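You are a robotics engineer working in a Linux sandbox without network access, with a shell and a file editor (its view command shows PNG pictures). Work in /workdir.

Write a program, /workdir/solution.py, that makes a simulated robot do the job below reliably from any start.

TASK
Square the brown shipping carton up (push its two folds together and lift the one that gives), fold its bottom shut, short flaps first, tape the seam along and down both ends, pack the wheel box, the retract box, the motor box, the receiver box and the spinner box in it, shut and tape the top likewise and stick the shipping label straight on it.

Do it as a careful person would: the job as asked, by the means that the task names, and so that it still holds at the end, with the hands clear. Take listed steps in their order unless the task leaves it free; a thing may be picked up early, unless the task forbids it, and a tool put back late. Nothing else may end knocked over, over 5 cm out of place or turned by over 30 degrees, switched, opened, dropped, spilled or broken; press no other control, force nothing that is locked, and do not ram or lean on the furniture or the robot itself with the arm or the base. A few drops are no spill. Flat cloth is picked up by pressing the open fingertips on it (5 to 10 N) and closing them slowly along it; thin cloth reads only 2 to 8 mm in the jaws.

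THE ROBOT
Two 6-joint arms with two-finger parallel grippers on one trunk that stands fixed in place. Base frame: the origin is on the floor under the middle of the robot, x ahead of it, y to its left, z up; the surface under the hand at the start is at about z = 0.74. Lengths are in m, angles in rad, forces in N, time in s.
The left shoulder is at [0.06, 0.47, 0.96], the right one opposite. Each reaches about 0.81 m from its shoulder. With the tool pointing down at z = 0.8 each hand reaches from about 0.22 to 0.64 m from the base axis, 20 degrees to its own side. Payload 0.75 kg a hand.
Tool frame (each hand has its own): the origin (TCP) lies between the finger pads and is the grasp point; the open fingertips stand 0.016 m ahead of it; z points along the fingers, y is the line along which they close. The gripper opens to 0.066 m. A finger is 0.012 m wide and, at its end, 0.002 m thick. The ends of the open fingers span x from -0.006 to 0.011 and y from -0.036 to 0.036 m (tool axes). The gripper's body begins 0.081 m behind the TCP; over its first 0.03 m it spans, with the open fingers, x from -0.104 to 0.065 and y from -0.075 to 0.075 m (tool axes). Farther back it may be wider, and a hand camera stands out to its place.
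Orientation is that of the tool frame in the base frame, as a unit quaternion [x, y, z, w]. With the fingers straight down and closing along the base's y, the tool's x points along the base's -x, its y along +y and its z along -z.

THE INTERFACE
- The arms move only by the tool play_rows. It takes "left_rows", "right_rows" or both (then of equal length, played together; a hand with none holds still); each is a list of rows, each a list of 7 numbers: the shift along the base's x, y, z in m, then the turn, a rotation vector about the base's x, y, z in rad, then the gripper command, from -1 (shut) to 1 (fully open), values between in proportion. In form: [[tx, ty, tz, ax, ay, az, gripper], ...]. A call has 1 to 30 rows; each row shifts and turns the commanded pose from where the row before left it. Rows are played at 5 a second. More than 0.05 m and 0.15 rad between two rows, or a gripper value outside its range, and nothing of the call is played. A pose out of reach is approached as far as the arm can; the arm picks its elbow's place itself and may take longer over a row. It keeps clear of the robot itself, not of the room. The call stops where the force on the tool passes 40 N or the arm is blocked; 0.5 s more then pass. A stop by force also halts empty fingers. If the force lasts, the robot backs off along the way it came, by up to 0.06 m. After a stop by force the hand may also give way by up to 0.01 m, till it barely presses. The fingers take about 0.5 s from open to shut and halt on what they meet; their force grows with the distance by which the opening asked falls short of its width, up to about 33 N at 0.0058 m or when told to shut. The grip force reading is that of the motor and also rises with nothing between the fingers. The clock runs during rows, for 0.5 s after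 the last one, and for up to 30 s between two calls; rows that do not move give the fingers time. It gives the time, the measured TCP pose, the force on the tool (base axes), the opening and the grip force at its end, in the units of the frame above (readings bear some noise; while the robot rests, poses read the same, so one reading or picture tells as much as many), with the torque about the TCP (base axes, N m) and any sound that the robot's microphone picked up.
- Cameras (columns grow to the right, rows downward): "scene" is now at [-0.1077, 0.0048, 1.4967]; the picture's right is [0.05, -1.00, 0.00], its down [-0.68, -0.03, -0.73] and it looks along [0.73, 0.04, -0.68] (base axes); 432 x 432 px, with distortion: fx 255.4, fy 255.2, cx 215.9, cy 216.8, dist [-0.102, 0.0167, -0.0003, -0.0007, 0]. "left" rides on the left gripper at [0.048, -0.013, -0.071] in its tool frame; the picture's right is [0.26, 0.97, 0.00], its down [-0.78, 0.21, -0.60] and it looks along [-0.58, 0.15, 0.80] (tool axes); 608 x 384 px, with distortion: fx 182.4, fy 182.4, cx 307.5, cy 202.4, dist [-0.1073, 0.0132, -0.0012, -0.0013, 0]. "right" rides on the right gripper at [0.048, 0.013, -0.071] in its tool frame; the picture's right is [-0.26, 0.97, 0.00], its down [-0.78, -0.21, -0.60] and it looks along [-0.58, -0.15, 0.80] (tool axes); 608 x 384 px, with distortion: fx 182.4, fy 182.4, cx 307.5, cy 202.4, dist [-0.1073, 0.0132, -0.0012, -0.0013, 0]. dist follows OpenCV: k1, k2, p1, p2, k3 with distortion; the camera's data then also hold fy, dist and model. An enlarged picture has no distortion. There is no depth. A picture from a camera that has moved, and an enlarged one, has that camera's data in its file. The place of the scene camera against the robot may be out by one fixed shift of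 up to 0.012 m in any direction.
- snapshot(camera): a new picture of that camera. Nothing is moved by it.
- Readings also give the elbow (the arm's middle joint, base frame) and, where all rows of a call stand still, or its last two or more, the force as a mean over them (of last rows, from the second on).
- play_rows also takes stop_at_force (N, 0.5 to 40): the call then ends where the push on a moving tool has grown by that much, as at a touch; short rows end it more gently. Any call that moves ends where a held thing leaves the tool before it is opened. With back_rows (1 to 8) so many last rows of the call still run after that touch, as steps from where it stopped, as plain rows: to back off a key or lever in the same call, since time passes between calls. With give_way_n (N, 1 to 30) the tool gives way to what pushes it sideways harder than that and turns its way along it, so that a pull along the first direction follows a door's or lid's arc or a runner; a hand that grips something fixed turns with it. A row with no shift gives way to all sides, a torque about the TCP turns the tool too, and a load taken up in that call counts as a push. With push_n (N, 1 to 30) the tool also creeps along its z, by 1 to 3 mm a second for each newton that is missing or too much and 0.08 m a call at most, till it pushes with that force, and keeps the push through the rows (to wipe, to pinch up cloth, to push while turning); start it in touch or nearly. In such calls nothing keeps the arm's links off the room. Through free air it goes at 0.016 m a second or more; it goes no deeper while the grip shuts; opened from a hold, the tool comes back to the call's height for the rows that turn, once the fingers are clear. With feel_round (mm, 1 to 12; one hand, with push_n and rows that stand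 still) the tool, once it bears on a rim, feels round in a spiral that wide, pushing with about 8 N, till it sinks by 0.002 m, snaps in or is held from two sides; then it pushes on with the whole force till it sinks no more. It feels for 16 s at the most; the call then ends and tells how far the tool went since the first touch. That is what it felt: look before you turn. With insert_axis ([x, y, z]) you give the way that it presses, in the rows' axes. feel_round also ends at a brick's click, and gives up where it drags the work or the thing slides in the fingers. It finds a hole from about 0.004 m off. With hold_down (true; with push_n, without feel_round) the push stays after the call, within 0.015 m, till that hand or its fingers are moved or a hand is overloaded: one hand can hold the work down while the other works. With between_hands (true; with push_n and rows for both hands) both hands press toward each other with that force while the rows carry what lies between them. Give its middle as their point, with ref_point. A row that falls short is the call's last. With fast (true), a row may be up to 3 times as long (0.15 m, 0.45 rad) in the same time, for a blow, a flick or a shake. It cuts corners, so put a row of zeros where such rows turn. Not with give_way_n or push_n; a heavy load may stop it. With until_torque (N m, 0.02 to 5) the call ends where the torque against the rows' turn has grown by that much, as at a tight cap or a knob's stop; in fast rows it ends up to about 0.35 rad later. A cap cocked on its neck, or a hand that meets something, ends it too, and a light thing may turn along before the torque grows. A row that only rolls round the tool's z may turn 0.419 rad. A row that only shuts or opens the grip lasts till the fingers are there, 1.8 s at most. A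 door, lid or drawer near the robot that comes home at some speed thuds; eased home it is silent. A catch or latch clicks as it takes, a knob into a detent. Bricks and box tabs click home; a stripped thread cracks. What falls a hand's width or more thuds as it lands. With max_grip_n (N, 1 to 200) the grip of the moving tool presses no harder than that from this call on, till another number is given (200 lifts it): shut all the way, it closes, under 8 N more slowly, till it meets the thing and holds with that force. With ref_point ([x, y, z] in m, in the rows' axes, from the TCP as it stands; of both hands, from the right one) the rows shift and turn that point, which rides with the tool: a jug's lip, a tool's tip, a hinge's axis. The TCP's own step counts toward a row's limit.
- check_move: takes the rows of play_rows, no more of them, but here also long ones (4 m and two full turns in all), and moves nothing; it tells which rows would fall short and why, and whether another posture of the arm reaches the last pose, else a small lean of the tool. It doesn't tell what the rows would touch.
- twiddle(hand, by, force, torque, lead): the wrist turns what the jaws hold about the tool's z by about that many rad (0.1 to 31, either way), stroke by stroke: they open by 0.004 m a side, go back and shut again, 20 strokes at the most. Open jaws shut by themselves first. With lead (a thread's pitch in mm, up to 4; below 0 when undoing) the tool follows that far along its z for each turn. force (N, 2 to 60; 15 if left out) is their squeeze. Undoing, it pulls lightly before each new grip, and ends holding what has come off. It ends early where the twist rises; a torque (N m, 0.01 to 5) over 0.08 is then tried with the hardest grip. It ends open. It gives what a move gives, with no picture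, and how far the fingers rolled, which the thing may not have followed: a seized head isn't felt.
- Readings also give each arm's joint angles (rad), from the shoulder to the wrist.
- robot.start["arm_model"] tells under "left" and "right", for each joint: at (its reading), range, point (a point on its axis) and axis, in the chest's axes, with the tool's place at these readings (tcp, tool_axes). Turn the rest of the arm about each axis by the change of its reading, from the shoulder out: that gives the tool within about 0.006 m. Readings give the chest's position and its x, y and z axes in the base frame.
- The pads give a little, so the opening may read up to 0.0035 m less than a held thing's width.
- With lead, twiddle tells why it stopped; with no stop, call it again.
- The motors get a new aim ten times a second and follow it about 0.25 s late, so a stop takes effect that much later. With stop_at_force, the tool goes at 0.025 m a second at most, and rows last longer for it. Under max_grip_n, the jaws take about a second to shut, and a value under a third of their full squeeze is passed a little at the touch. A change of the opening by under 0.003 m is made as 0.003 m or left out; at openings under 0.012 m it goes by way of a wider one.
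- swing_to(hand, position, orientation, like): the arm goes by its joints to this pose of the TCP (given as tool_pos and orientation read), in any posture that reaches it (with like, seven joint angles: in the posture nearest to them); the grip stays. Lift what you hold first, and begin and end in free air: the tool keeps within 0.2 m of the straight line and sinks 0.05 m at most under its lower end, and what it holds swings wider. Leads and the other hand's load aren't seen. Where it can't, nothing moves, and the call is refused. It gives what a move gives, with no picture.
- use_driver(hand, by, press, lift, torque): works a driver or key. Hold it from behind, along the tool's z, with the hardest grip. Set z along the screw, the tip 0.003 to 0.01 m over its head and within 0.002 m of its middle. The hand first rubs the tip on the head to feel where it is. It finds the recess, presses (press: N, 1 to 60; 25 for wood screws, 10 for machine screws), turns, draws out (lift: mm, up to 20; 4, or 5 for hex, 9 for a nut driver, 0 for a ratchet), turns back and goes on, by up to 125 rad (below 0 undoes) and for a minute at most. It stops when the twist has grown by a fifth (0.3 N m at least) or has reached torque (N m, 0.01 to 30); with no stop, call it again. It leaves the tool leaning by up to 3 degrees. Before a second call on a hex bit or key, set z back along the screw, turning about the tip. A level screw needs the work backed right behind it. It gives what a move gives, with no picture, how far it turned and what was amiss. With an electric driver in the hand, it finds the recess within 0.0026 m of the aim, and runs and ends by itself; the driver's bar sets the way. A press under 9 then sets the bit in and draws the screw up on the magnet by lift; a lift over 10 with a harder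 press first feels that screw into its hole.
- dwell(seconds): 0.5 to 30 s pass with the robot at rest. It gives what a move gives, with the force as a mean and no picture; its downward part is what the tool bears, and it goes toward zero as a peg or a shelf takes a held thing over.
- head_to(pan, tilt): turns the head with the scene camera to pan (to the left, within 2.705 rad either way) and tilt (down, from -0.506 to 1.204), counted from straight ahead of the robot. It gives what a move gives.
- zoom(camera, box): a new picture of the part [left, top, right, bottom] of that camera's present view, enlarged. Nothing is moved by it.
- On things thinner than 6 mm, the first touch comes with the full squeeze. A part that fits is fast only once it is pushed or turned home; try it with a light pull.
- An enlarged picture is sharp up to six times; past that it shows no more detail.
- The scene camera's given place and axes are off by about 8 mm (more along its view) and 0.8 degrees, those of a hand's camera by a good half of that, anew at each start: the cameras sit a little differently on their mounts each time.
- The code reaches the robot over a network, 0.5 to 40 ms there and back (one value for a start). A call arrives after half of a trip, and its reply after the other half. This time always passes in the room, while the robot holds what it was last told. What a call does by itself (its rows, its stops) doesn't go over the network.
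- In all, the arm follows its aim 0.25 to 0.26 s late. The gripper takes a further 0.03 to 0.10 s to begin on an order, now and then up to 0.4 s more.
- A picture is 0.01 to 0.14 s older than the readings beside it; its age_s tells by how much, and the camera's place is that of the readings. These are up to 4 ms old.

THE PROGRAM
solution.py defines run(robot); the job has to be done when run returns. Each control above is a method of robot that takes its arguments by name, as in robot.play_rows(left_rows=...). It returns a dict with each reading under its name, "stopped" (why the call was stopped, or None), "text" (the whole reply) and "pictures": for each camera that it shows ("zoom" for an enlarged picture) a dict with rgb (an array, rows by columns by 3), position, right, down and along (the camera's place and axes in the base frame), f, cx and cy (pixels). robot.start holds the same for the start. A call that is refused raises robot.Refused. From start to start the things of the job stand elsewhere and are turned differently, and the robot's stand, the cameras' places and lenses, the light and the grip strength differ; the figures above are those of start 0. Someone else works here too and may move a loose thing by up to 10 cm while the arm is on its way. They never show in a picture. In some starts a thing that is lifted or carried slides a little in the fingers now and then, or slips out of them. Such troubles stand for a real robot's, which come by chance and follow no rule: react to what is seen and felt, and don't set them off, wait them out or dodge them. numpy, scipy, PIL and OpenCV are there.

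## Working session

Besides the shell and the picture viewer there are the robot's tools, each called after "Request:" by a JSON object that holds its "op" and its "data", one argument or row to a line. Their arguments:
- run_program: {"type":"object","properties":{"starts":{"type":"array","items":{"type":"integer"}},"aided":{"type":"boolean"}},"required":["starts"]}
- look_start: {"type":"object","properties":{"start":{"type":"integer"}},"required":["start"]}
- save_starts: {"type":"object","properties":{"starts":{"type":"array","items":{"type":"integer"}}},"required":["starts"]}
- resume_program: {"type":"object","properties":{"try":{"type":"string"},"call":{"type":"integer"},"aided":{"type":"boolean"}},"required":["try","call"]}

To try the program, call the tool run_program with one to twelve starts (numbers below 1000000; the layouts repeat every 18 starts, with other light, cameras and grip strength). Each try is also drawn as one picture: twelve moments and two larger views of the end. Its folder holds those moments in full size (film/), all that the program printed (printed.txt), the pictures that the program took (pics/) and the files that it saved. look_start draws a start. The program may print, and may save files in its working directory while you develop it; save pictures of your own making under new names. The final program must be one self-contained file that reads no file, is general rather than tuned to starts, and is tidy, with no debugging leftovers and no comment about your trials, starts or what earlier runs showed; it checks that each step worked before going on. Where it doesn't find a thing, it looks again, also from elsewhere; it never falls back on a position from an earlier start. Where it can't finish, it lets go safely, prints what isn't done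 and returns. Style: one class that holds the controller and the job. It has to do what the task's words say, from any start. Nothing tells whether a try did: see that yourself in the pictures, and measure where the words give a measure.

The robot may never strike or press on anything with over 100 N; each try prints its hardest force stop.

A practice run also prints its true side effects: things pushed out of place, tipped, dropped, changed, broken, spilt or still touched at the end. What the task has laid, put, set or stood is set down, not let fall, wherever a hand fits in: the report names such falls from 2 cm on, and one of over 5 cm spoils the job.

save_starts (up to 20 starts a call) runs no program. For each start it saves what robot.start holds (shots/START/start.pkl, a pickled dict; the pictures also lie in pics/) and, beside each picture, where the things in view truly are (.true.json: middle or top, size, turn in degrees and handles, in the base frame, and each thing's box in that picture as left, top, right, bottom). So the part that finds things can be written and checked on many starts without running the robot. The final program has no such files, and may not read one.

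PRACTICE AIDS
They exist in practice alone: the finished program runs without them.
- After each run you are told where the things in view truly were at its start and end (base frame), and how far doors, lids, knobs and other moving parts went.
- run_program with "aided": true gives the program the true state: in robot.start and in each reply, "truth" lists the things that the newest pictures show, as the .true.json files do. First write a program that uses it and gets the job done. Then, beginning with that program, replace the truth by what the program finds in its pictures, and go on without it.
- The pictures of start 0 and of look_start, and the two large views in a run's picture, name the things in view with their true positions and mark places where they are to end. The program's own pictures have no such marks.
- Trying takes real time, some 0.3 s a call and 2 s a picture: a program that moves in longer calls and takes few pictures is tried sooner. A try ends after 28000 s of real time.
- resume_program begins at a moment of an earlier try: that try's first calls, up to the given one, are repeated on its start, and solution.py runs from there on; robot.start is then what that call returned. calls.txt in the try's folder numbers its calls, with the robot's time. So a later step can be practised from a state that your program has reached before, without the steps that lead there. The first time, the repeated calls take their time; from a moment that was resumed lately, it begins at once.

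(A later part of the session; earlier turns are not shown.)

```bash
cd /workdir; cat src/e_carton.py src/y_job.py src/z_run.py
```

```text
    # The carton

    def axes(self):
        """The carton's middle on the floor, the way of its seam and the way to the left of that."""
        return vec(*self.place[:2], 0), heading(self.place[2]), heading(self.place[2] + 90)

    def near(self, x, y, seam, within):
        return np.linalg.norm((self.place[:3] - vec(x, y, seam)) * vec(1, 1, 0.002)) < within

    def insist(self, action, done, failure):
        for _ in range(3):
            if done():
                return
            action()
        if not done():
            raise RuntimeError(failure)

    def hover(self, poses):
        """Bring the hands to the poses that the function gives, anew if the carton has been moved meanwhile."""
        for _ in range(4):
            self.travel(**poses())
            if self.survey(['scene']) < 0.012:
                return
        raise RuntimeError('the carton does not stay in its place')

    def slide_flat(self, goal):
        """Press two fingertips on the flat carton and slide it, the tips trailing."""
        def spots(place):
            return {h: vec(*place[:2], TABLE + 0.01) + heading(place[2]) * 0.13 * SIDE[h] for h in HANDS}

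        def ways():
            return {h: unit(spots(goal)[h] - spots(self.place)[h]) for h in HANDS}

        def tips(place, rise):
            return {h: tip_at(p + Z * rise, leaning(ways()[h] * vec(15, 8, 0), x=-X)) for h, p in spots(place).items()}

        self.jaws.update(left=-1, right=-1)
        self.hover(lambda: tips(self.place, 0.055 + 2 * WIDE * sin(self.place[3])))
        self.glide(0.015, **tips(self.place, 0.008))
        self.settle(*HANDS)
        self.glide(0.01, {h: -Z * 5 for h in HANDS}, **tips(self.place, 0))
        self.glide(0.008, {h: ways()[h] * 5 - Z * 5 for h in HANDS}, **tips(goal, 0))
        self.rise(0.86, *HANDS)
        self.place[:3] = goal
        self.survey(['scene'], shear=10 if self.place[3] > 5 else 0)

    def pop_open(self, height):
        """Push the two folds together at their creases, lift the right one and lead it up till the walls stand square.

        The fingers first sweep the place beside the folds clear and feel for the table there.
        """
        def tips(shear, share=0.0, gap=0.0, rise=0.0):
            c, d, W = self.axes()
            fold = c + d * (LONG + WIDE - 0.11 * share) + W * (0.02 - 0.015 * share) + Z * rise
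            other = fold - d * 2 * (LONG + WIDE * cos(shear)) + Z * (height + 2 * WIDE * (sin(shear) - sin(2)))
            lean, upright = np.interp(shear, [60, 88], [20, 42]), not 0 <= gap <= 0.004
            level = table['left'] + np.interp(shear, [45, 58], [0.003, 0.005])
            return {'left': tip_at(fold + d * (0.003 + gap) + Z * level, leaning(d * (lean - 10 * upright), x=W), 0.003),
                    'right': tip_at(other - d * (0.003 + gap) + Z * table['right'], leaning(-d * (25 - 13 * upright), x=W), 0.003)}

        def squeeze(force, lift, *shears, share=0.0):
            d = self.axes()[1]
            push = {'left': -d * force, 'right': d * force + Z * lift}
            self.glide(0.011, push, **in_step([tips(shear, share) for shear in shears]))

        def gives():
            squeeze(3, 0, 2)
            squeeze(7, 0, 2)
            flat = self.span()
            for shear, force in ((9, 8), (15, 11), (24, 12), (31, 12), (32, 16)):
                if not 2 * (LONG + WIDE) - 0.009 < flat < self.span() + 0.06:
                    return False
                squeeze(force, 2, shear)
                if shear > 30 and flat - 0.06 < self.span() < flat - 0.007:
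                    return True
            return False

        table = dict.fromkeys(HANDS, TABLE)
        self.jaws.update(left=-1, right=-1)
        self.hover(lambda: tips(2, 0, -0.025, 0.07))
        self.glide(0.02, **tips(2, 0, -0.025, 0.017))
        self.glide(0.012, left=tips(2, 0, 0.014, 0.017)['left'], right=tips(2, 0, 0.03, 0.017)['right'])
        self.glide(0.012, **tips(2, 0, 0.014, 0.013))
        self.settle(*HANDS, tries=2)
        onto_table = {h: [tips(2, 0, 0.014, rise)[h]] * 2 for h, rise in zip(HANDS, (-0.006, -0.012))}
        self.glide(0.006, dict.fromkeys(HANDS, -Z * 5), **onto_table)
        table = {h: np.clip(placed(self.pose(h), Z * TIP)[2], TABLE - 0.002, TABLE + 0.0015) for h in HANDS}
        self.relax(*HANDS)
        self.glide(0.008, **in_step([tips(2, 0, 0.014, 0.003), tips(2, 0, 0.003)]))
        self.settle(*HANDS, within=0.0012, tries=3)
        try:
            if gives():
                for shear, force, share in ((45, 8, 0), (58, 6, 0), (58, 5, 1), (75, 5, 1), (90, 4.5, 1)):
                    squeeze(force, 1, shear, share=share)
                squeeze(1.5, 0, 75, 60, 45, 33, share=1)
                self.place += np.r_[-self.axes()[1][:2] * 0.1, 0, 24]
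            else:
                squeeze(2, 0, 2)
        finally:
            self.jaws['right'] = -0.6
            self.glide(0.01, **{h: shifted(self.target(h), self.axes()[1] * 0.025 * SIDE[h] + Z * 0.004) for h in HANDS})
        self.rise(0.95, *HANDS)
        self.park(*HANDS)
        self.survey(shear=20)

    def stand_up(self):
        """Take the lying carton by the flap of its top wall, draw it nearer, tip it up over its far edge and set it down."""
        def grasp(depth, rise):
            c, d, W = self.axes()
            edge = c + W * (half - depth) - d * aside + Z * (TABLE + height + rise)
            return tip_at(edge, turn(d, 40) @ frame(heading(self.place[2] - 65), y=-Z))

        def tipped(angle, rise=0.0):
            x, y, seam = self.place[:3] + (STAND_PLACE - X * (half + height / 2) - self.place[:3]) * min(angle / 55, 1)
            d, W, pitch = heading(seam), heading(seam + 90), max(angle + 6, 40)
            foot = vec(x, y, TABLE - 0.004 + rise) - W * half - d * aside
            hinge = foot + turn(d, angle) @ (W * (2 * half - FLAP) + Z * height)
            return tip_at(hinge + turn(d, pitch) @ W * (FLAP - 0.022), turn(d, pitch) @ frame(heading(seam - 65), y=-Z))

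        half, aside = TALL + BOARD + FLAP, 0.02 * cos(self.place[3])
        self.jaws['right'] = 1
        height = 1.5 * BOARD + 2 * WIDE * sin(self.place[3])
        self.hover(lambda: {'right': grasp(-0.01, 0.1)})
        self.expected = [('on stilts', np.r_[STAND_PLACE, self.place[3]], self.upper, self.lower)]
        self.glide(0.02, right=grasp(0.004, 0.015))
        self.settle('right')
        self.glide(0.015, right=grasp(0.028, -0.004))
        self.jaws['right'] = -1
        self.glide(0.008, right=grasp(0.028, 0.028))
        self.glide(0.02, right=[tipped(angle) for angle in (15, 30, 45, 55, 65, 75)])
        self.glide(0.012, right=[tipped(83, 0.012), tipped(90, 0.022), tipped(90, 0.022)])
        self.glide(0.006, right=tipped(90))
        self.grip(right=0.3)
        self.glide(right=shifted(tipped(90), tipped(90)[1] @ Z * -0.05))
        self.park('right')
        self.tell_apart()

    def twist_square(self):
        """Take the short flaps and bend the walls' creases past square, so that they spring back to square.

        Each short flap is tilted in while its corner with the near long flap is open, lest it catch on that flap's end.
        """
        def grasps(place, radius, **tilts):
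            c, d, u = vec(*place[:2], self.middle()[2] + TALL), heading(place[2]), heading(place[2] + place[3])
            axes = {h: turn(u, -tilts.get(h, 0) * SIDE[h]) for h in HANDS}
            reach = d * LONG - u * 0.01 + np.cross(u, Z) * BOARD / 2
            return {h: tip_at(c + reach * SIDE[h] + axes[h] @ Z * radius, axes[h] @ frame(-Z, x=u)) for h in HANDS}

        self.jaws.update(left=0.3, right=0.3)
        self.hover(lambda: grasps(self.place, 0.113))
        self.settle(*HANDS, within=0.003)
        self.glide(0.015, **grasps(self.place, 0.053))
        self.grip(left=-1, right=-1)
        if min(map(self.gap, HANDS)) > 0.0012:
            stages = ((60, 0, 0), (72, 0, 9), (95, 0, 9), (115, 0, 9), (130, 9, 9), (150, 9, 9), (150, 9, 9), (120, 9, 9), (92, 9, 9))
            self.glide(0.02, **in_step([grasps(np.r_[STAND_PLACE, shear], 0.058, left=a, right=b) for shear, a, b in stages]))
            self.place, self.upper[1::2] = np.r_[STAND_PLACE, 90], 6
            self.grip(left=0.3, right=0.3)
            self.glide(**grasps(self.place, 0.11))
        self.grip(left=0.3, right=0.3)
        self.rise(1.05, *HANDS)
        self.park(*HANDS)
        self.survey(shear=15, flaps=3)

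    def square_up(self):
        flat = vec(FLAT_X, np.clip(placed(self.find_gun(), ROLL)[1] - 0.32, 0.01, 0.06), 90)
        heights = itertools.cycle((0.0091, 0.008, 0.0102))
        for _ in range(14):
            x, y, seam, shear = self.place
            if self.stance == 'on stilts':
                if shear > 82:
                    return
                self.twist_square()
            elif shear > 18 and 0.435 < x < 0.52 and -0.14 < y < 0.02 and abs(seam - 90) < 20:
                self.stand_up()
            elif shear < 18 and self.near(*flat, 0.015):
                self.pop_open(next(heights))
            else:
                self.slide_flat(flat)
        raise RuntimeError('the carton does not open and stand square')

    def on_flap(self, index, angle, radius, gap):
        """A point that is `gap` off the outer face of an upper flap at this angle."""
        c, d, W = self.axes()
        out, hinge = (-W, d, W, -d)[index], self.middle()[2] + TALL + BOARD * (index % 2 == 0)
        return (c + out * ((WIDE, LONG)[index % 2] - radius * sin(angle) + gap * cos(angle))
                + Z * (hinge + radius * cos(angle) + gap * sin(angle)))

    def start_short_flaps(self):
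        """Fold the short flaps part way with the pad of one open finger each: the walls shear under a push that can slide."""
        def pads(angle, gap=0.004, radius=0.06):
            c, d, W = self.axes()
            lean = np.interp(angle, [10, 65], [4, 28])
            return {h: tip_at(self.on_flap(2 - side, angle, radius, gap), leaning(d * side * lean, x=W), 0.003, 0.02 * side)
                    for h, side in SIDE.items()}

        self.jaws.update(left=0.2, right=0.2)
        self.hover(lambda: pads(0, 0.014, 0.11))
        self.settle(*HANDS, within=0.003)
        self.glide(0.02, **pads(0, 0.014))
        self.glide(0.01, **in_step([pads(angle) for angle in range(5, 76, 10)]))
        self.glide(**in_step([pads(55), pads(35, 0.012), pads(30, 0.04, 0.11)]))
        self.upper[1::2] = 35
        self.park(*HANDS)
        self.survey(shear=10, flaps=6)

    def short_flap_tips(self, angle, gap=0.004, radius=0.06):
        lean = np.interp(angle, [130, 150, 170], [20, 0, -15])
        radius = radius if angle <= 130 else 0.045
        outs = {h: self.axes()[1] * SIDE[h] for h in HANDS}
        return {h: tip_at(self.on_flap(2 - SIDE[h], angle, radius, gap), leaning(out * lean, x=-out), 0.008)
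                for h, out in outs.items()}

    def fold_short_flaps(self):
        """Bend both short flaps far into the carton, so that they spring back no farther than to level."""
        tips = self.short_flap_tips
        self.jaws.update(left=-1, right=-1)
        self.hover(lambda: tips(20, 0.045, 0.08))
        self.glide(0.02, **tips(25, 0.02))
        self.settle(*HANDS, within=0.003)
        self.glide(**in_step([tips(angle) for angle in range(30, 131, 10)]))
        self.glide(0.008, **in_step([tips(angle) for angle in (140, 150, 160, 170, 170)]))
        if max(np.linalg.norm(self.miss(h)[:3]) for h in HANDS) > 0.025:
            raise RuntimeError('the short flaps do not fold in')
        self.glide(0.02, **in_step([tips(150), tips(125)]))
        self.rise(self.middle()[2] + 0.17, *HANDS)
        self.upper[1::2] = 95
        self.park(*HANDS)
        self.survey(flaps=3)

    def carry(self, goal):
        """Move the open carton by its left long flap."""
        def grasp(place, rise):
            d, W, out = heading(place[2]), heading(place[2] + 90), -self.upper[2]
            spot = vec(*place[:2], top + rise) + W * (WIDE + BOARD / 2 + (FLAP - 0.015) * sin(out))
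            return tip_at(spot, leaning(d * 12, x=d))

        top = self.middle()[2] + TALL + BOARD + FLAP
        self.jaws['left'] = 0.2
        self.hover(lambda: {'left': grasp(self.place, 0.03)})
        self.settle('left', within=0.003)
        self.glide(left=grasp(self.place, -0.03))
        self.grip(left=-1)
        self.glide(left=[grasp(self.place[:3] + (goal - self.place[:3]) * t, 0.012) for t in (0, 0.33, 0.66, 1)])
        self.place[:3] = goal
        self.glide(0.012, left=grasp(self.place, -0.028))
        self.grip(left=0.2)
        self.rise(top + 0.05, 'left')
        self.park('left')
        self.survey(flaps=3)

    def long_flap_tips(self, angle, gap=0.004, radius=0.057):
        c, d, W = self.axes()
        return {'left': tip_at(self.on_flap(2, angle, radius, gap), leaning(W * (33 if self.stance == 'upright' else 38), x=-d), 0.003),
                'right': tip_at(self.on_flap(0, angle, radius, gap), leaning(-W * 30 - d * 18, y=d), 0.003)}

    def flare_long_flaps(self):
        """Bend the long flaps outward to make room for the hand."""
        def tips(angle, gap=-0.005, radius=0.068):
            return self.long_flap_tips(angle, gap, radius)

        self.jaws.update(left=-1, right=-1)
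        self.hover(lambda: tips(-25, -0.03, 0.13))
        self.glide(**tips(0, -0.022, 0.1))
        self.settle(*HANDS, within=0.003)
        self.glide(0.015, **in_step([tips(0, -0.018)] + [tips(-angle) for angle in range(0, 51, 10)]))
        self.glide(**in_step([tips(-25, -0.02), tips(-25, -0.03, 0.13)]))
        self.upper[::2] = -15
        self.park(*HANDS)
        self.survey(flaps=8)

    def fold_long_flaps(self, *hands):
        def tips(angle, *where):
            return {h: self.long_flap_tips(angle, *where)[h] for h in hands}

        start = min(self.upper[::2].min(), 0)
        self.glide(**tips(start, 0.014))
        self.settle(*hands)
        self.creep(0.005, **in_step([tips(angle) for angle in np.linspace(start, 20, 4)]))
        self.creep(0.01, **in_step([tips(angle) for angle in range(30, 81, 10)]))
        self.relax(*hands)
        self.glide(0.01, dict.fromkeys(hands, -Z * 9), **in_step([tips(90), tips(95), tips(95)]))

    def leave_long_flaps(self):
        self.relax(*HANDS)
        way_out = [self.long_flap_tips(angle, 0.015) for angle in range(90, 29, -10)] + [self.long_flap_tips(20, 0.04, 0.12)]
        self.glide(**in_step(way_out))
        self.upper[:] = 48, 90, 48, 90
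        self.park(*HANDS)
        self.survey(flaps=10)

    def crease_long_flaps(self):
        self.jaws.update(left=-1, right=-1)
        self.hover(lambda: self.long_flap_tips(0, 0.035, 0.115))
        self.fold_long_flaps(*HANDS)
        self.leave_long_flaps()

    def fold_top(self):
        """The boxes leave the far short flap no room to be bent in, so it is held down till a long flap lies on it."""
        def far(angle, gap=0.004, radius=0.06):
            c, d, W = self.axes()
            return tip_at(self.on_flap(1, angle, radius, gap) + W * 0.035, leaning(d * 20 + W * 8, x=-W), 0.003)

        def tips(angle, *where):
            return {'left': far(min(angle, 93), *where), 'right': self.short_flap_tips(angle, *where)['right']}

        if self.upper[::2].max() > 30:
            return self.crease_long_flaps()
        self.jaws.update(left=-1, right=-1)
        self.hover(lambda: tips(0, 0.025, 0.11))
        self.glide(0.02, **tips(0, 0.02))
        self.settle(*HANDS, within=0.003)
        self.glide(**in_step([tips(angle) for angle in range(0, 101, 10)]))
        self.glide(0.01, {'left': -Z * 8}, left=[far(93)] * 2)
        self.glide(0.008, right=[tips(angle)['right'] for angle in (110, 120, 130, 140)])
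        self.glide(0.008, {'right': -self.axes()[1] * 5}, right=[tips(angle)['right'] for angle in (150, 160, 170, 170)])
        if np.linalg.norm(self.miss('right')[:3]) > 0.05:
            raise RuntimeError('the near short flap does not fold in')
        self.glide(0.02, right=[tips(angle)['right'] for angle in (150, 125)])
        for hand, angle in (('right', self.upper[0]), ('left', self.upper[2])):
            outside = self.long_flap_tips(angle, 0.03, 0.115)[hand]
            self.rise(self.top() + 0.14, hand)
            self.travel(**{hand: shifted(outside, Z * 0.04)})
            self.glide(**{hand: outside})
            self.fold_long_flaps(hand)
        self.leave_long_flaps()

    def seam_hold(self, rise, lean=36, askew=52):
        c, d, W = self.axes()
        way = heading(self.place[2] - 180 + askew)
        return tip_at(c + d * 0.033 + Z * (self.top() + rise), leaning(way * lean, x=way), 0.011)

    def top(self):
        return self.middle()[2] + TALL + 2 * BOARD

    def hold_long_flaps(self):
        """Push the creased long flaps shut, one finger of the right hand on each, leaning so far that the tips slide."""
        self.jaws['right'] = 1
        for _ in range(3):
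            self.hover(lambda: {'right': self.seam_hold(0.08, 42, 10)})
            self.settle('right')
            self.glide(0.01, right=self.seam_hold(0.04, 42, 10))
            self.glide(0.01, {'right': -Z * 7}, right=self.seam_hold(0.02, 42, 10))
            self.glide(0.01, {'right': -Z * 14}, right=[self.seam_hold(0, 42, 10)] * 2 + [self.seam_hold(0)] * 2)
            if self.miss('right')[2] < 0.008:
                self.upper[:] = 90
                self.survey(['scene'], flaps=3)
                return
            self.rise(self.top() + 0.08, 'right')
            self.park('right')
            self.survey(flaps=10)
        raise RuntimeError('the long flaps do not shut')

    def corner_tips(self, place, z, roll, lean, gap=0.0):
        """Poses with two opposite corners of the carton each between the pads of a hand, rolled about that diagonal."""
        axes = turn(Z, place[2] + DIAGONAL) @ turn(X, roll) @ turn(Z, 45 - DIAGONAL)
        out, across, up = axes.T
        corner = axes @ turn(Z, -45) @ vec(LONG + BOARD, WIDE + BOARD, 0) + out * (gap - 0.017)
        return {h: tip_at(vec(*place[:2], z) + corner * side,
                          frame(-out * side * cos(lean) - up * sin(lean), y=across * side), 0.003) for h, side in SIDE.items()}

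    def slide_by_corners(self, goal):
        def tips(gap=0.0, rise=0.0):
            return self.corner_tips(self.place, self.top() - 0.03 + rise, 0, 52, gap)

        self.jaws.update(left=0.2, right=0.2)
        self.hover(lambda: tips(0.035, 0.11))
        self.glide(**tips(0.022))
        self.settle(*HANDS, within=0.004, tries=1)
        for place in (self.place[:3], goal):
            self.place[:3] = place
            self.glide(0.008, {h: -heading(place[2] + DIAGONAL) * 4 * SIDE[h] for h in HANDS}, **in_step([tips(), tips()]))
        self.glide(0.02, **in_step([tips(0.025), tips(0.035, 0.13)]))
        self.park(*HANDS)
        self.survey(flaps=5)

    def roll_over(self):
        """Hold the carton by two opposite corners and roll it about that diagonal."""
        def squeeze(place, *stages, force=13, shift=0.03):
            push = {h: -heading(place[2] + DIAGONAL) * force * SIDE[h] for h in HANDS}
            self.glide(shift, push, **in_step([tips(place, *stage) for stage in stages]))
            return self.span() > 0.24

        tips = self.corner_tips
        self.jaws.update(left=0.2, right=0.2)
        self.hover(lambda: {h: shifted(pose, Z * 0.11) for h, pose in tips(self.place, 0.86, 0, 45, 0.035).items()})
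        self.glide(**tips(self.place, 0.86, 0, 45, 0.022))
        squeeze(self.place, (0.86, 0, 45), force=2, shift=0.01)
        squeeze(self.place, (0.86, 0, 45), (0.86, 0, 45))
        self.grip(4, most=8, left=-1, right=-1)
        self.expected = [(self.stance, np.r_[TURN_PLACE, self.place[3]], self.upper, self.lower),
                         ('upright', np.r_[TURN_PLACE + Z * 2 * DIAGONAL, 180 - self.place[3]], self.lower, self.upper)]
        squeeze(self.place, (0.9, 0, 45), shift=0.015)
        for z, *turned in ([(0.97, 0, lean) for lean in (45, 30, 15)] + [(0.97, -roll, 0) for roll in range(0, 181, 30)]
                           + [(z, -180, lean) for z, lean in ((0.93, -12), (0.89, -25), (0.86, -38), (0.835, -38), (0.808, -38))]):
            if not squeeze(TURN_PLACE, (z, *turned), shift=0.03 if z > 0.81 else 0.006):
                break
        self.jaws.update(left=1, right=1)
        self.relax(*HANDS)
        way_out = (z + 0.007, 0), (z + 0.007, 0), (z + 0.03, 0.04), (1.0, 0.04)
        self.glide(**in_step([tips(TURN_PLACE, level, *turned, gap) for level, gap in way_out]))
        self.grip(1, left=1, right=1)
        self.park(*HANDS)
        self.tell_apart()

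    def turn_over(self):
        self.insist(self.roll_over, lambda: self.stance == 'upright', 'the carton is not turned over')

    # The job

    def bring_to_tape_place(self):
        move, within = (self.carry, 0.015) if self.upper[2] < 30 else (self.slide_by_corners, 0.02)
        self.insist(lambda: move(TAPE_PLACE), lambda: self.near(*TAPE_PLACE, within), 'the carton is not where it is taped')

    def let_go(self):
        """Put back what the hands hold and take them out of the way."""
        if free := [h for h in HANDS if not self.laden(h)]:
            self.grip(**{h: min(1, self.gap(h) / 0.033 - 0.4) for h in free})
        self.rise(1.06, *HANDS)
        if self.box_home:
            self.return_box()
        self.park('right')
        if self.gun:
            self.rise(1.15, 'left')
        if self.gun_home:
            self.return_gun()
        self.park('left')

    def recover(self):
        """Clear the hands away and find out how the carton stands."""
        self.let_go()
        folded = (0, 0), (0, 35), (0, 95), (48, 90), (90, 90), (-15, 0)
        self.tell_apart(*[vec(*angles, *angles) for angles in folded if self.stance != 'lying'])

    def attempt(self, step, *arguments):
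        """Do a step, afresh if it goes wrong; tells whether it is done."""
        for again in range(4):
            try:
                if again:
                    self.recover()
                step(*arguments)
                return True
            except (RuntimeError, self.robot.Refused) as trouble:
                print(f'Trouble: {trouble}.')
        return False

    def plan(self):
        return {'calibrating': [[self.calibrate]],
                'squaring the carton up': [[self.square_up]],
                'folding the bottom': [[self.start_short_flaps], [self.fold_short_flaps], [self.bring_to_tape_place], [self.crease_long_flaps]],
                'taping the bottom': [[self.seal]],
                'turning the carton over': [[self.turn_over], [self.bring_to_tape_place], [self.flare_long_flaps]],
                **{f'packing the {name} box': [[self.pack_box, name]] for name in BOXES},
                'folding the top': [[self.fold_top]],
                'taping the top': [[self.seal]],
                'sticking the label on': [[self.stick_label]]}

    def work(self):
        plan = self.plan()
        for i, steps in enumerate(plan.values()):
            if not all(self.attempt(*step) for step in steps):
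                print(f'Not done: {", ".join(list(plan)[i:])}.')
                try:
                    self.label = None
                    self.let_go()
                except (RuntimeError, self.robot.Refused) as trouble:
                    print(f'The hands are not clear: {trouble}.')
                return
        print('The carton is packed, taped and labelled.')


def run(robot):
    Packer(robot).work()
```

```bash
cd /workdir; cat src/f_tape.py src/g_pack.py
```

```text
    # Tape

    def fit_gun(self, camera, x, y, yaws):
        """Pose of the tape gun that lies on the table with its roll near x, y; None if it is not seen there."""
        def pose_of(place):
            return compose(flat_pose(*place, TABLE + 0.029), (-ROLL, np.eye(3)))

        view = self.look(camera, vec(x, y, TABLE), 0.5)
        place, quality = self.locate(gun_layers(), [view], pose_of, [vec(x, y, yaw) for yaw in yaws], vec(0.02, 0.02, 20))
        return pose_of(place) if quality > 0.5 else None

    def find_gun(self):
        self.park('left')
        for camera in ('scene', 'left'):
            spots = self.patches(self.look(camera), 'gun', TABLE + 0.05, 0.035)[:4]
            for x, y in sorted(spots, key=lambda spot: -spot[1]):
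                if lay := self.fit_gun(camera, x, y, range(0, 360, 45)):
                    return lay
        raise RuntimeError('the tape gun is not found')

    def grip_gun(self, upright=False):
        """Grip the gun where it lies, and give its pose."""
        def hand(rise):
            return shifted(gun_grasp(lay, 12 if upright or cramped(lay) else GUN_LEAN), Z * rise)

        for _ in range(4):
            lay = self.find_gun()
            self.jaws['left'] = 0.7
            self.travel(left=hand(0.1))
            last, lay = lay, self.fit_gun('left', *placed(lay, ROLL)[:2], [bearing(lay[1] @ X)])
            if not lay or not alike(lay, last):
                continue
            for shift, rise in ((0.03, 0.045), (0.015, 0)):
                self.glide(shift, left=hand(rise))
                self.settle('left')
            self.grip(5, left=-1)
            self.relax('left')
            if self.holds_gun():
                return lay
            self.release_gun()
        raise RuntimeError('the tape gun cannot be gripped')

    def holds_gun(self):
        return 0.014 < self.gap('left') < 0.03

    def release_gun(self):
        self.grip(left=0.7)
        self.relax('left')
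        self.glide(left=[shifted(self.target('left'), Z * rise) for rise in (0.03, 0.15)])

    def slide_gun(self, lay, goal):
        self.glide(0.012, {'left': Z * 2}, left=[compose(compose(goal, invert(lay)), self.target('left'))] * 2)
        self.release_gun()

    def take_gun(self):
        """Lift the gun; one that lies too near the trunk for the leaning hand is slid forward first."""
        lay = self.grip_gun()
        self.gun_home = self.gun_home or lay
        if cramped(lay):
            self.slide_gun(lay, shifted(lay, X * (0.39 - placed(lay, GUN_PINCH)[0])))
            lay = self.grip_gun()
        self.gun_place, self.gun = lay, compose(invert(gun_grasp(lay)), lay)
        self.glide(left=self.gun_path())

    def gun_path(self):
        """From the table till the gun hangs: the handle rises first, so that its weight does not twist it."""
        p, R = self.gun_place
        return [gun_grasp((p + vec((x - p[0]) * share, 0, rise), R @ turn(Y, angle)))
                for angle, x, share, rise in ((20, 0.57, 0.4, 0.012), (40, 0.535, 0.8, 0.025), (60, 0.465, 1, 0.045), (70, 0.375, 1, 0.12))]

    def return_gun(self):
        """Lay the gun down and see that it lies as it did before."""
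        self.relax('left')
        if self.gun and self.holds_gun():
            self.travel(left=self.gun_path()[-1])
            self.glide(left=self.gun_path()[::-1] + [shifted(gun_grasp(self.gun_place), Z * 0.012)])
            self.settle('left', within=0.004, tries=1)
            self.gun = None
            self.glide(0.006, {'left': -Z * 2}, left=gun_grasp(self.gun_place))
            self.release_gun()
        self.gun = None
        self.insist(lambda: self.slide_gun(self.grip_gun(upright=True), self.gun_home),
                    lambda: alike(self.find_gun(), self.gun_home), 'the tape gun is not back in its place')
        self.gun_home = None

    def feel_gun(self):
        """Show the gun to the scene camera to see how it sits in the fingers."""
        def pose_of(x):
            return compose(self.gun, (pad + x[:3] - spin(x[3:]) @ pad, spin(x[3:])))

        self.travel(left=self.roller(0.08, 0.93 - self.top(), 48, 0.2))
        self.settle('left', within=0.004)
        hand, pad = self.pose('left'), invert(self.gun)[0]
        view = self.look('scene', placed(compose(hand, self.gun), ROLL), 0.45)
        x, quality = self.locate(gun_layers(), [view], lambda x: compose(hand, pose_of(x)),
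                                 [vec(slid, 0, 0, 0, twist, 0) for slid in (0, 0.02) for twist in (-0.15, 0, 0.15)],
                                 vec(0.008, 0.0005, 0.005, 0.005, 0.12, 0.005))
        if quality < 0.4 or not self.holds_gun():
            raise RuntimeError('the tape gun is not in the hand')
        self.gun = pose_of(x)

    def roller(self, along, rise, slope, aside=0.0):
        """The left hand's pose for the roller along the seam and over the top, the handle at a slope to the seam."""
        c, d, W = self.axes()
        spot = c + d * along + W * aside + Z * (self.top() + rise)
        slopes, most = (slope - np.arange(12), 0.588) if slope > 75 else (slope + np.arange(6), 0.598)
        poses = [compose((spot, frame(W, x=-d * cos(a) - Z * sin(a))), invert(self.gun)) for a in slopes]
        return next((pose for pose in poses if stretch('left', pose) < most), poses[-1])

    def side_hold(self, rise):
        c, d, W = self.axes()
        way = heading(self.place[2] - 115)
        return tip_at(c - d * 0.02 - W * 0.065 + Z * (self.top() + rise), leaning(way * 35, x=-way), 0.003)

    def roller_place(self):
        """How far the roller is along the seam and over the top, in mm."""
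        c, d, W = self.axes()
        at = placed(self.pose('left'), self.gun[0]) - c
        return vec(at @ d, at[2] - self.top()) * 1000

    def roll(self, *marks, bearing_on=None):
        """Lead the roller through marks of place along and up (mm), slope, and push along and up.

        Where it bears on a wall (0) or on the top (1), that part of its place is taken as felt, so that the push is true.
        """
        d = self.axes()[1]
        for *place, slope, onward, upward in marks:
            if bearing_on is not None:
                place[bearing_on] += np.clip(self.roller_place() - place, -20, 20)[bearing_on]
            self.glide(0.01, {'left': d * onward + Z * upward}, left=self.roller(*vec(*place) / 1000, slope))
        return self.roller_place()

    def tape_near_end(self):
        """Roll up the near wall and set the roller down just beyond the edge, for the tape bridges only a short gap."""
        self.glide(left=[self.roller(*mark) for mark in ((-0.1, 0.02, 85, 0.19), (-0.17, 0, 95, 0.12), (-0.16, -0.025, 104), (-0.15, -0.04, 111))])
        self.settle('left', tries=2)
        self.heard = ''
        self.roll((-136, -40, 112, 3, 0))
        wall = self.roll((-136, -40, 112, 4, 0), bearing_on=0)[0]
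        self.roll((wall, -20, 110, 4, 1), (wall, -5, 108, 4, 1))
        if 'rip' not in self.heard:
            self.glide(left=self.roller(-0.16, 0, 104))
            raise RuntimeError('the tape does not take hold on the near wall')
        for rise in (28, 40):
            self.roll((wall, rise - 18, 106, 3.5, 1), (wall, rise - 7, 104, 3, 1), (-103, rise, 102, 0.5, 1), (-103, 25, 102, 0, 0))
            self.settle('left', within=0.003, tries=2)
            along, over = self.roll((-103, 10, 102, 0, -5))
            self.relax('left')
            if along > -121 and over > -8:
                return
        raise RuntimeError('the roller does not get over the near edge')

    def tape_along(self):
        """The roller holds the flaps from here on, so the right hand makes way and holds the carton at its side."""
        self.relax('right')
        self.glide(right=self.seam_hold(0.03))
        self.jaws['right'] = -1
        self.glide(right=[self.side_hold(0.03), self.side_hold(0.008)])
        self.settle('right')
        self.glide(0.01, {'right': -Z * 10}, right=self.side_hold(0))
        self.roll((-85, 10, 100, 1, -7), (-45, 10, 90, 1, -7), (30, 10, 75, 1, -7), (95, 10, 50, 1, -7), bearing_on=1)

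    def tape_far_end(self):
        """Roll down the far wall and tilt the gun till its blade cuts."""
        self.roll((125, 12, 40, 0, -6))
        for out, down in ((140, -20), (148, -25), (155, -30)):
            if self.roll((out, 2, 32, 0, -2), (out, down, 24, 0, 0))[1] < -5:
                self.roll((136, down, 20, -3, 0))
                if self.roll((136, down - 2, 20, -3, 0), (136, -32, 18, -3, 0), bearing_on=0)[1] < -18:
                    break
        else:
            raise RuntimeError('the roller does not get down the far wall')
        self.strips.append('snap' not in self.heard)
        self.heard = ''
        for rise in (-38, -46):
            if 'snap' not in self.heard:
                self.roll((136, rise, 18, -3, 0), bearing_on=0)
        wall, rise = self.roller_place()
        for slope in range(30, 80, 6):
            if 'snap' not in self.heard:
                self.roll((wall + 3, rise, slope, -1, 0))
        self.roll((170, -45, 45, 0, 0))
        self.glide(left=[self.roller(0.17, 0.03, 65), self.roller(0.12, 0.03, 75, 0.17)])

    def tape_seam(self):
        """Tape the held flaps: up the near wall, along the seam and down the far wall."""
        self.bring_to_tape_place()
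        self.hold_long_flaps()
        self.take_gun()
        self.feel_gun()
        self.tape_near_end()
        self.tape_along()
        self.tape_far_end()
        self.rise(self.top() + 0.06, 'right')
        self.park('right')
        self.return_gun()
        self.survey(flaps=15)

    def tape_shows(self, view, marks):
        """Whether the tape, which is redder than the board, is seen at these places along the seam and over the top."""
        def redness(*asides):
            pixels = project(view, line + W * vec(*asides)[:, None, None])
            return np.median(sample(view['rgb'][..., 0], pixels) / (sample(view['rgb'][..., 1], pixels) + 0.001), axis=0)

        c, d, W = self.axes()
        line = np.array([c + d * along + Z * (self.top() + rise) for along, rise in marks])
        return redness(-0.008, 0, 0.008) > 1.04 * redness(-0.06, -0.05, 0.05, 0.06)

    def taped(self):
        """Whether the long flaps lie shut under a whole strip, or two, that covers the seam and goes down both walls."""
        if self.upper[::2].min() < 80 or not (any(self.strips) or len(self.strips) > 1):
            return False
        c, d, W = self.axes()
        near, far = ([(side * (LONG + BOARD), -down) for down in (0.012, 0.02, 0.028)] for side in (-1, 1))
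        seam = [(along, 0) for along in np.linspace(-0.112, 0.104, 25)]
        self.travel(left=(c + d * 0.22 + W * 0.02 + Z * (self.top() + 0.03), leaning(W * 15, x=d)))
        behind = self.look('left', c + d * LONG + Z * (self.top() - 0.03), 0.2)
        self.park('left')
        return self.tape_shows(behind, far).all() and self.tape_shows(self.look('scene', self.middle(), 0.4), seam + near).all()

    def seal(self):
        self.insist(self.tape_seam, self.taped, 'the seam is not taped')
        self.strips = []

    # The boxes

    def fit_box(self, name, view, guesses, spread, hiding=()):
        """Place, turn and height of a box's middle. Glare makes a box look smaller, so the height is bounded."""
        def bounded(x):
            return np.r_[x[:3], guesses[0][3] + np.clip(x[3] - guesses[0][3], -0.0025, 0.0025)]

        x, quality = self.locate(box_layers(name), [view], lambda x: flat_pose(*bounded(x)), guesses, spread, hiding=hiding)
        return bounded(x), quality

    def spot_box(self, name, camera):
        """The place of a box on the table; None if the camera does not show it."""
        level = TABLE + BOXES[name][2] / 2
        spots = self.patches(self.look(camera), name, level, 0.03)
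        for x, y in [spot for spot in spots if np.linalg.norm(spot - shoulder('right')[:2]) < 0.8][:5]:
            view, guesses = self.look(camera, vec(x, y, level), 0.2), [vec(x, y, yaw, level) for yaw in range(0, 180, 30)]
            for hiding in ((), set(BOXES) - {'retract'}):
                place, quality = self.fit_box(name, view, guesses, vec(0.015, 0.015, 12, 0.0001), hiding)
                if quality > 0.65:
                    return place
        return None

    def find_box(self, name):
        """Look for a box on the table, from more and more sides."""
        for camera, outlook in (('scene', None), ('right', None), ('right', 4), ('right', 0), ('scene', 0)):
            if outlook is not None:
                self.travel(right=shifted(forward('right', OUTLOOKS[outlook]), Z * 0.05))
            if (place := self.spot_box(name, camera)) is not None:
                return place
        raise RuntimeError(f'the {name} box is not found')

    def neighbours(self, name):
        """Places and sizes of the carton and of the boxes that are packed after this one."""
        later = list(BOXES)[list(BOXES).index(name) + 1:]
        boxes = [(place, BOXES[other]) for other in later if (place := self.spot_box(other, 'scene')) is not None]
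        return [(self.place, vec(0.3, 0.3))] + boxes

    def box_grasp(self, name, place):
        """The turn from the box's way to the hand's, and the hand's pose on the box when so turned.

        The hand leans towards the shoulder as much as the reach asks for, or away from it if the wrist would be straight
        or the camera would meet the trunk.
        """
        size, behind = BOXES[name], STOWAGE[name][1]
        home = bearing(shoulder('right')[:2] - place[:2])
        askew = wrap(place[2] - home, 90 if size[0] < 0.058 else 180)
        for yaw in (home + askew, home + 180 + np.copysign(max(abs(askew), 14), askew)):
            box = flat_pose(*place[:2], yaw, place[3])
            for lean in range(STOWAGE[name][3][1] - 4, 29):
                grasp = vec(behind, 0, max(0.024, size[2] - 0.012) - size[2] / 2), leaning(X * lean, x=X)
                if stretch('right', compose(box, grasp)) < 0.56:
                    break
            postures = [inverse('right', shifted(compose(box, grasp), Z * rise)) for rise in np.linspace(0, 0.15, 4)]
            if all(q is None or q[4] > 0.22 for q in postures) and placed(compose(box, grasp), vec(0.065, 0, -0.06))[0] > 0.22:
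                break
        return yaw - place[2], grasp

    def box_reach(self, name, place):
        """How much farther the arm could stretch for a box; below zero also where the wrist cannot turn far enough."""
        turned, grasp = self.box_grasp(name, place)
        hand = compose(flat_pose(*place + vec(0, 0, turned, 0)), grasp)
        spare, q = 0.574 - stretch('right', hand), inverse('right', shifted(hand, Z * 0.05))
        return spare if spare < 0 or q is not None and abs(q[5]) < 2.92 else -0.03

    def close_in(self, name, place, hand, *rises):
        """Lower the hand towards the pose that the function gives, looking on the way; the box's place, if it has stayed."""
        self.travel(right=shifted(hand(place), Z * 0.11))
        for rise in rises:
            self.glide(right=shifted(hand(place), Z * rise))
            self.settle('right', within=0.0015)
            seen, quality = self.fit_box(name, self.look('right'), [place], vec(0.008, 0.008, 6, 0.002))
            if quality < 0.5 or np.linalg.norm((seen - place)[:2]) > 0.018:
                return None
            place = seen
        return place

    def better_place(self, name, place, things):
        """A short shift that brings a box within reach and gives the fingers room, without pushing other things."""
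        def merit(shift):
            goal = place + np.r_[shift, 0]
            swept = placed(flat_pose(*place), outline) + shift * vec(0.3, 0.65, 1)[:, None, None]
            return (min(self.box_reach(name, goal), 0.012) + min(finger_room(goal, things), 0.018) + 3 * min(clearance(swept, things), 0.01)
                    + 3 * min(goal[0] - 0.27, goal[1] + 0.48, 0) - 0.05 * np.linalg.norm(shift))

        outline = np.array([vec(x, y, 0) for x in np.linspace(-0.5, 0.5, 5) for y in np.linspace(-0.5, 0.5, 3)]) * BOXES[name]
        return max((heading(way) * length for way in range(0, 360, 15) for length in (0.03, 0.05, 0.07)), key=merit)

    def draw_box(self, name, place, shift):
        """Draw a box along by the fingertips on its top; a far one by the pad of one finger, the other finger before it."""
        def tip(place, rise=0.0, drawn=0.0):
            top, tilt = vec(*place[:2], TABLE + BOXES[name][2] + rise) + shift * drawn, lean - 150 * drawn * shift @ way
            if not opening:
                return tip_at(top, leaning(way * lean, x=way), 0.009)
            edge = 0.5 / np.abs(way @ turn(Z, place[2]) / BOXES[name]).max()
            return tip_at(top + way * (edge - opening * cos(lean) / 2), leaning(way * tilt, y=-way), 0.003, opening / 2)

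        home = (shoulder('right') - place[[0, 1, 3]]) * vec(1, 1, 0)
        way, lean = unit(home) if place[0] > 0.35 else -Y, np.interp(np.linalg.norm(home), [0.615, 0.685, 0.775], [12, 29, 54])
        opening = min((BOXES[name][2] - 0.001) / sin(lean), 0.055) if lean > 30 else 0
        self.jaws['right'] = opening / 0.033 - 1
        if (place := self.close_in(name, place, tip, 0.05)) is not None:
            self.glide(0.015, right=tip(place, 0.008))
            self.settle('right', within=0.003, tries=1)
            self.glide(0.01, {'right': -Z * 3}, right=tip(place))
            if self.miss('right')[2] < 0.009:
                self.glide(0.008, {'right': unit(shift) * 2 - Z * 3}, right=tip(place, 0, 1))

    def grip_box(self, name, place):
        """Grip a box; gives its pose in the hand, if it is there."""
        def hand(place):
            return compose(flat_pose(*place + vec(0, 0, turned, 0)), grasp)

        turned, grasp = self.box_grasp(name, place)
        self.jaws['right'] = 1
        if (place := self.close_in(name, place, hand, 0.06, 0.036)) is None:
            return None
        self.glide(0.01, right=shifted(hand(place), Z * 0.032))
        self.settle('right', within=0.0012)
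        self.glide(0.01, right=hand(place))
        self.settle('right', within=0.003, tries=2)
        if np.linalg.norm(self.miss('right')[:3]) < 0.007:
            self.grip(4, right=-1)
            if -0.006 < self.gap('right') - BOXES[name][1] < 0.004:
                self.box_home = hand(place)
                return placed(invert(self.pose('right')), place[[0, 1, 3]]) * vec(1, 0, 1), grasp[1].T
            self.grip(right=1)
        return None

    def pack_box(self, name):
        for _ in range(8):
            place = self.find_box(name)
            if clearance(place, [(self.place, 2 * vec(LONG, WIDE))]) < 0:
                return
            things = self.neighbours(name)
            if self.box_reach(name, place) < 0 or finger_room(place, things) < 0.006:
                self.draw_box(name, place, self.better_place(name, place, things))
            elif held := self.grip_box(name, place):
                return self.stow_box(name, held)
            self.rise(0.88, 'right')
            self.park('right')
        raise RuntimeError(f'the {name} box cannot be taken')

    def feel_box(self, name, held):
        """How the box sits in the fingers, as the hand camera sees it."""
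        def pose_of(x):
            return compose((vec(x[0], 0, x[1]), turn(Y, x[2])), held)

        hand = self.pose('right')
        x, quality = self.locate(box_layers(name), [self.look('right')], lambda x: compose(hand, pose_of(x)),
                                 [np.zeros(3)], vec(0.005, 0.003, 5))
        return pose_of(x) if quality > 0.5 else held

    def stow_box(self, name, held):
        """Lower the held box into the carton, slide it to its place and let go; one that falls short is slid on."""
        def hand(along, lean, level):
            c, d, W = self.axes()
            R = leaning(-d * lean, x=-d)
            corners = placed((np.zeros(3), R @ held[1]), CUBE * BOXES[name])
            return c + d * along + Z * (level - corners[:, 2].min()) - R @ held[0], R

        def set_down(along):
            self.glide(0.008, right=[hand(along, lean, level + 0.004), hand(along, lean, level - 0.003)])
            if self.miss('right')[2] > 0.018:
                raise RuntimeError(f'the {name} box does not go into the carton')
            self.grip(right=1)
            self.relax('right')
            self.box_home = None
            self.glide(right=[hand(along, lean, level + 0.03), hand(*sinking, max(level + 0.04, rim - 0.075)), hand(0.0, 28, rim + 0.035)])

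        under, _, sinking, (berth, lean) = STOWAGE[name]
        level = TABLE + 2 * BOARD + 0.001
        while under:
            level, under = level + BOXES[under][2], STOWAGE[under][0]
        rim = self.middle()[2] + TALL + BOARD + FLAP
        self.rise(rim + 0.08, 'right')
        self.hover(lambda: {'right': hand(0.0, 28, rim + 0.05)})
        self.glide(right=hand(0.0, 28, rim + 0.025))
        self.settle('right', within=0.003)
        held = self.feel_box(name, held)
        try:
            self.glide(right=[hand(0.0, 28, rim), hand(*sinking, rim - 0.075)])
            self.settle('right')
            self.glide(0.015, right=hand(*sinking, level + 0.02))
            self.settle('right')
        except RuntimeError:
            if self.gap('right') > 0.01:
                raise
            self.grip(right=1)
            self.glide(0.015, right=hand(*sinking, level + 0.005))
            self.grip(4, right=-1)
        self.glide(0.008, right=hand(*sinking, level + 0.005))
        set_down(berth)
        c, d, W = self.axes()
        guess = np.r_[(c + d * berth)[:2], self.place[2], level + BOXES[name][2] / 2]
        seen, quality = self.fit_box(name, self.look('right'), [guess], vec(0.012, 0.008, 6, 0.002))
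        if quality > 0.6 and (along := (seen[:2] - c[:2]) @ d[:2]) < min(berth, 0.01) - 0.01:
            self.glide(right=[hand(*sinking, max(level + 0.04, rim - 0.075)), hand(berth, lean, level + 0.035)])
            self.settle('right')
            self.glide(0.01, right=hand(berth, lean, level))
            self.grip(4, right=-1)
            set_down(2 * berth - along)
        self.park('right')
        if quality < 0.5 and self.spot_box(name, 'scene') is not None:
            raise RuntimeError(f'the {name} box is not in the carton')

    def return_box(self):
        if self.gap('right') > 0.03:
            self.travel(right=shifted(self.box_home, Z * 0.11))
            self.glide(0.015, right=self.box_home)
            self.grip(right=1)
            self.rise(0.88, 'right')
        self.box_home = None
```

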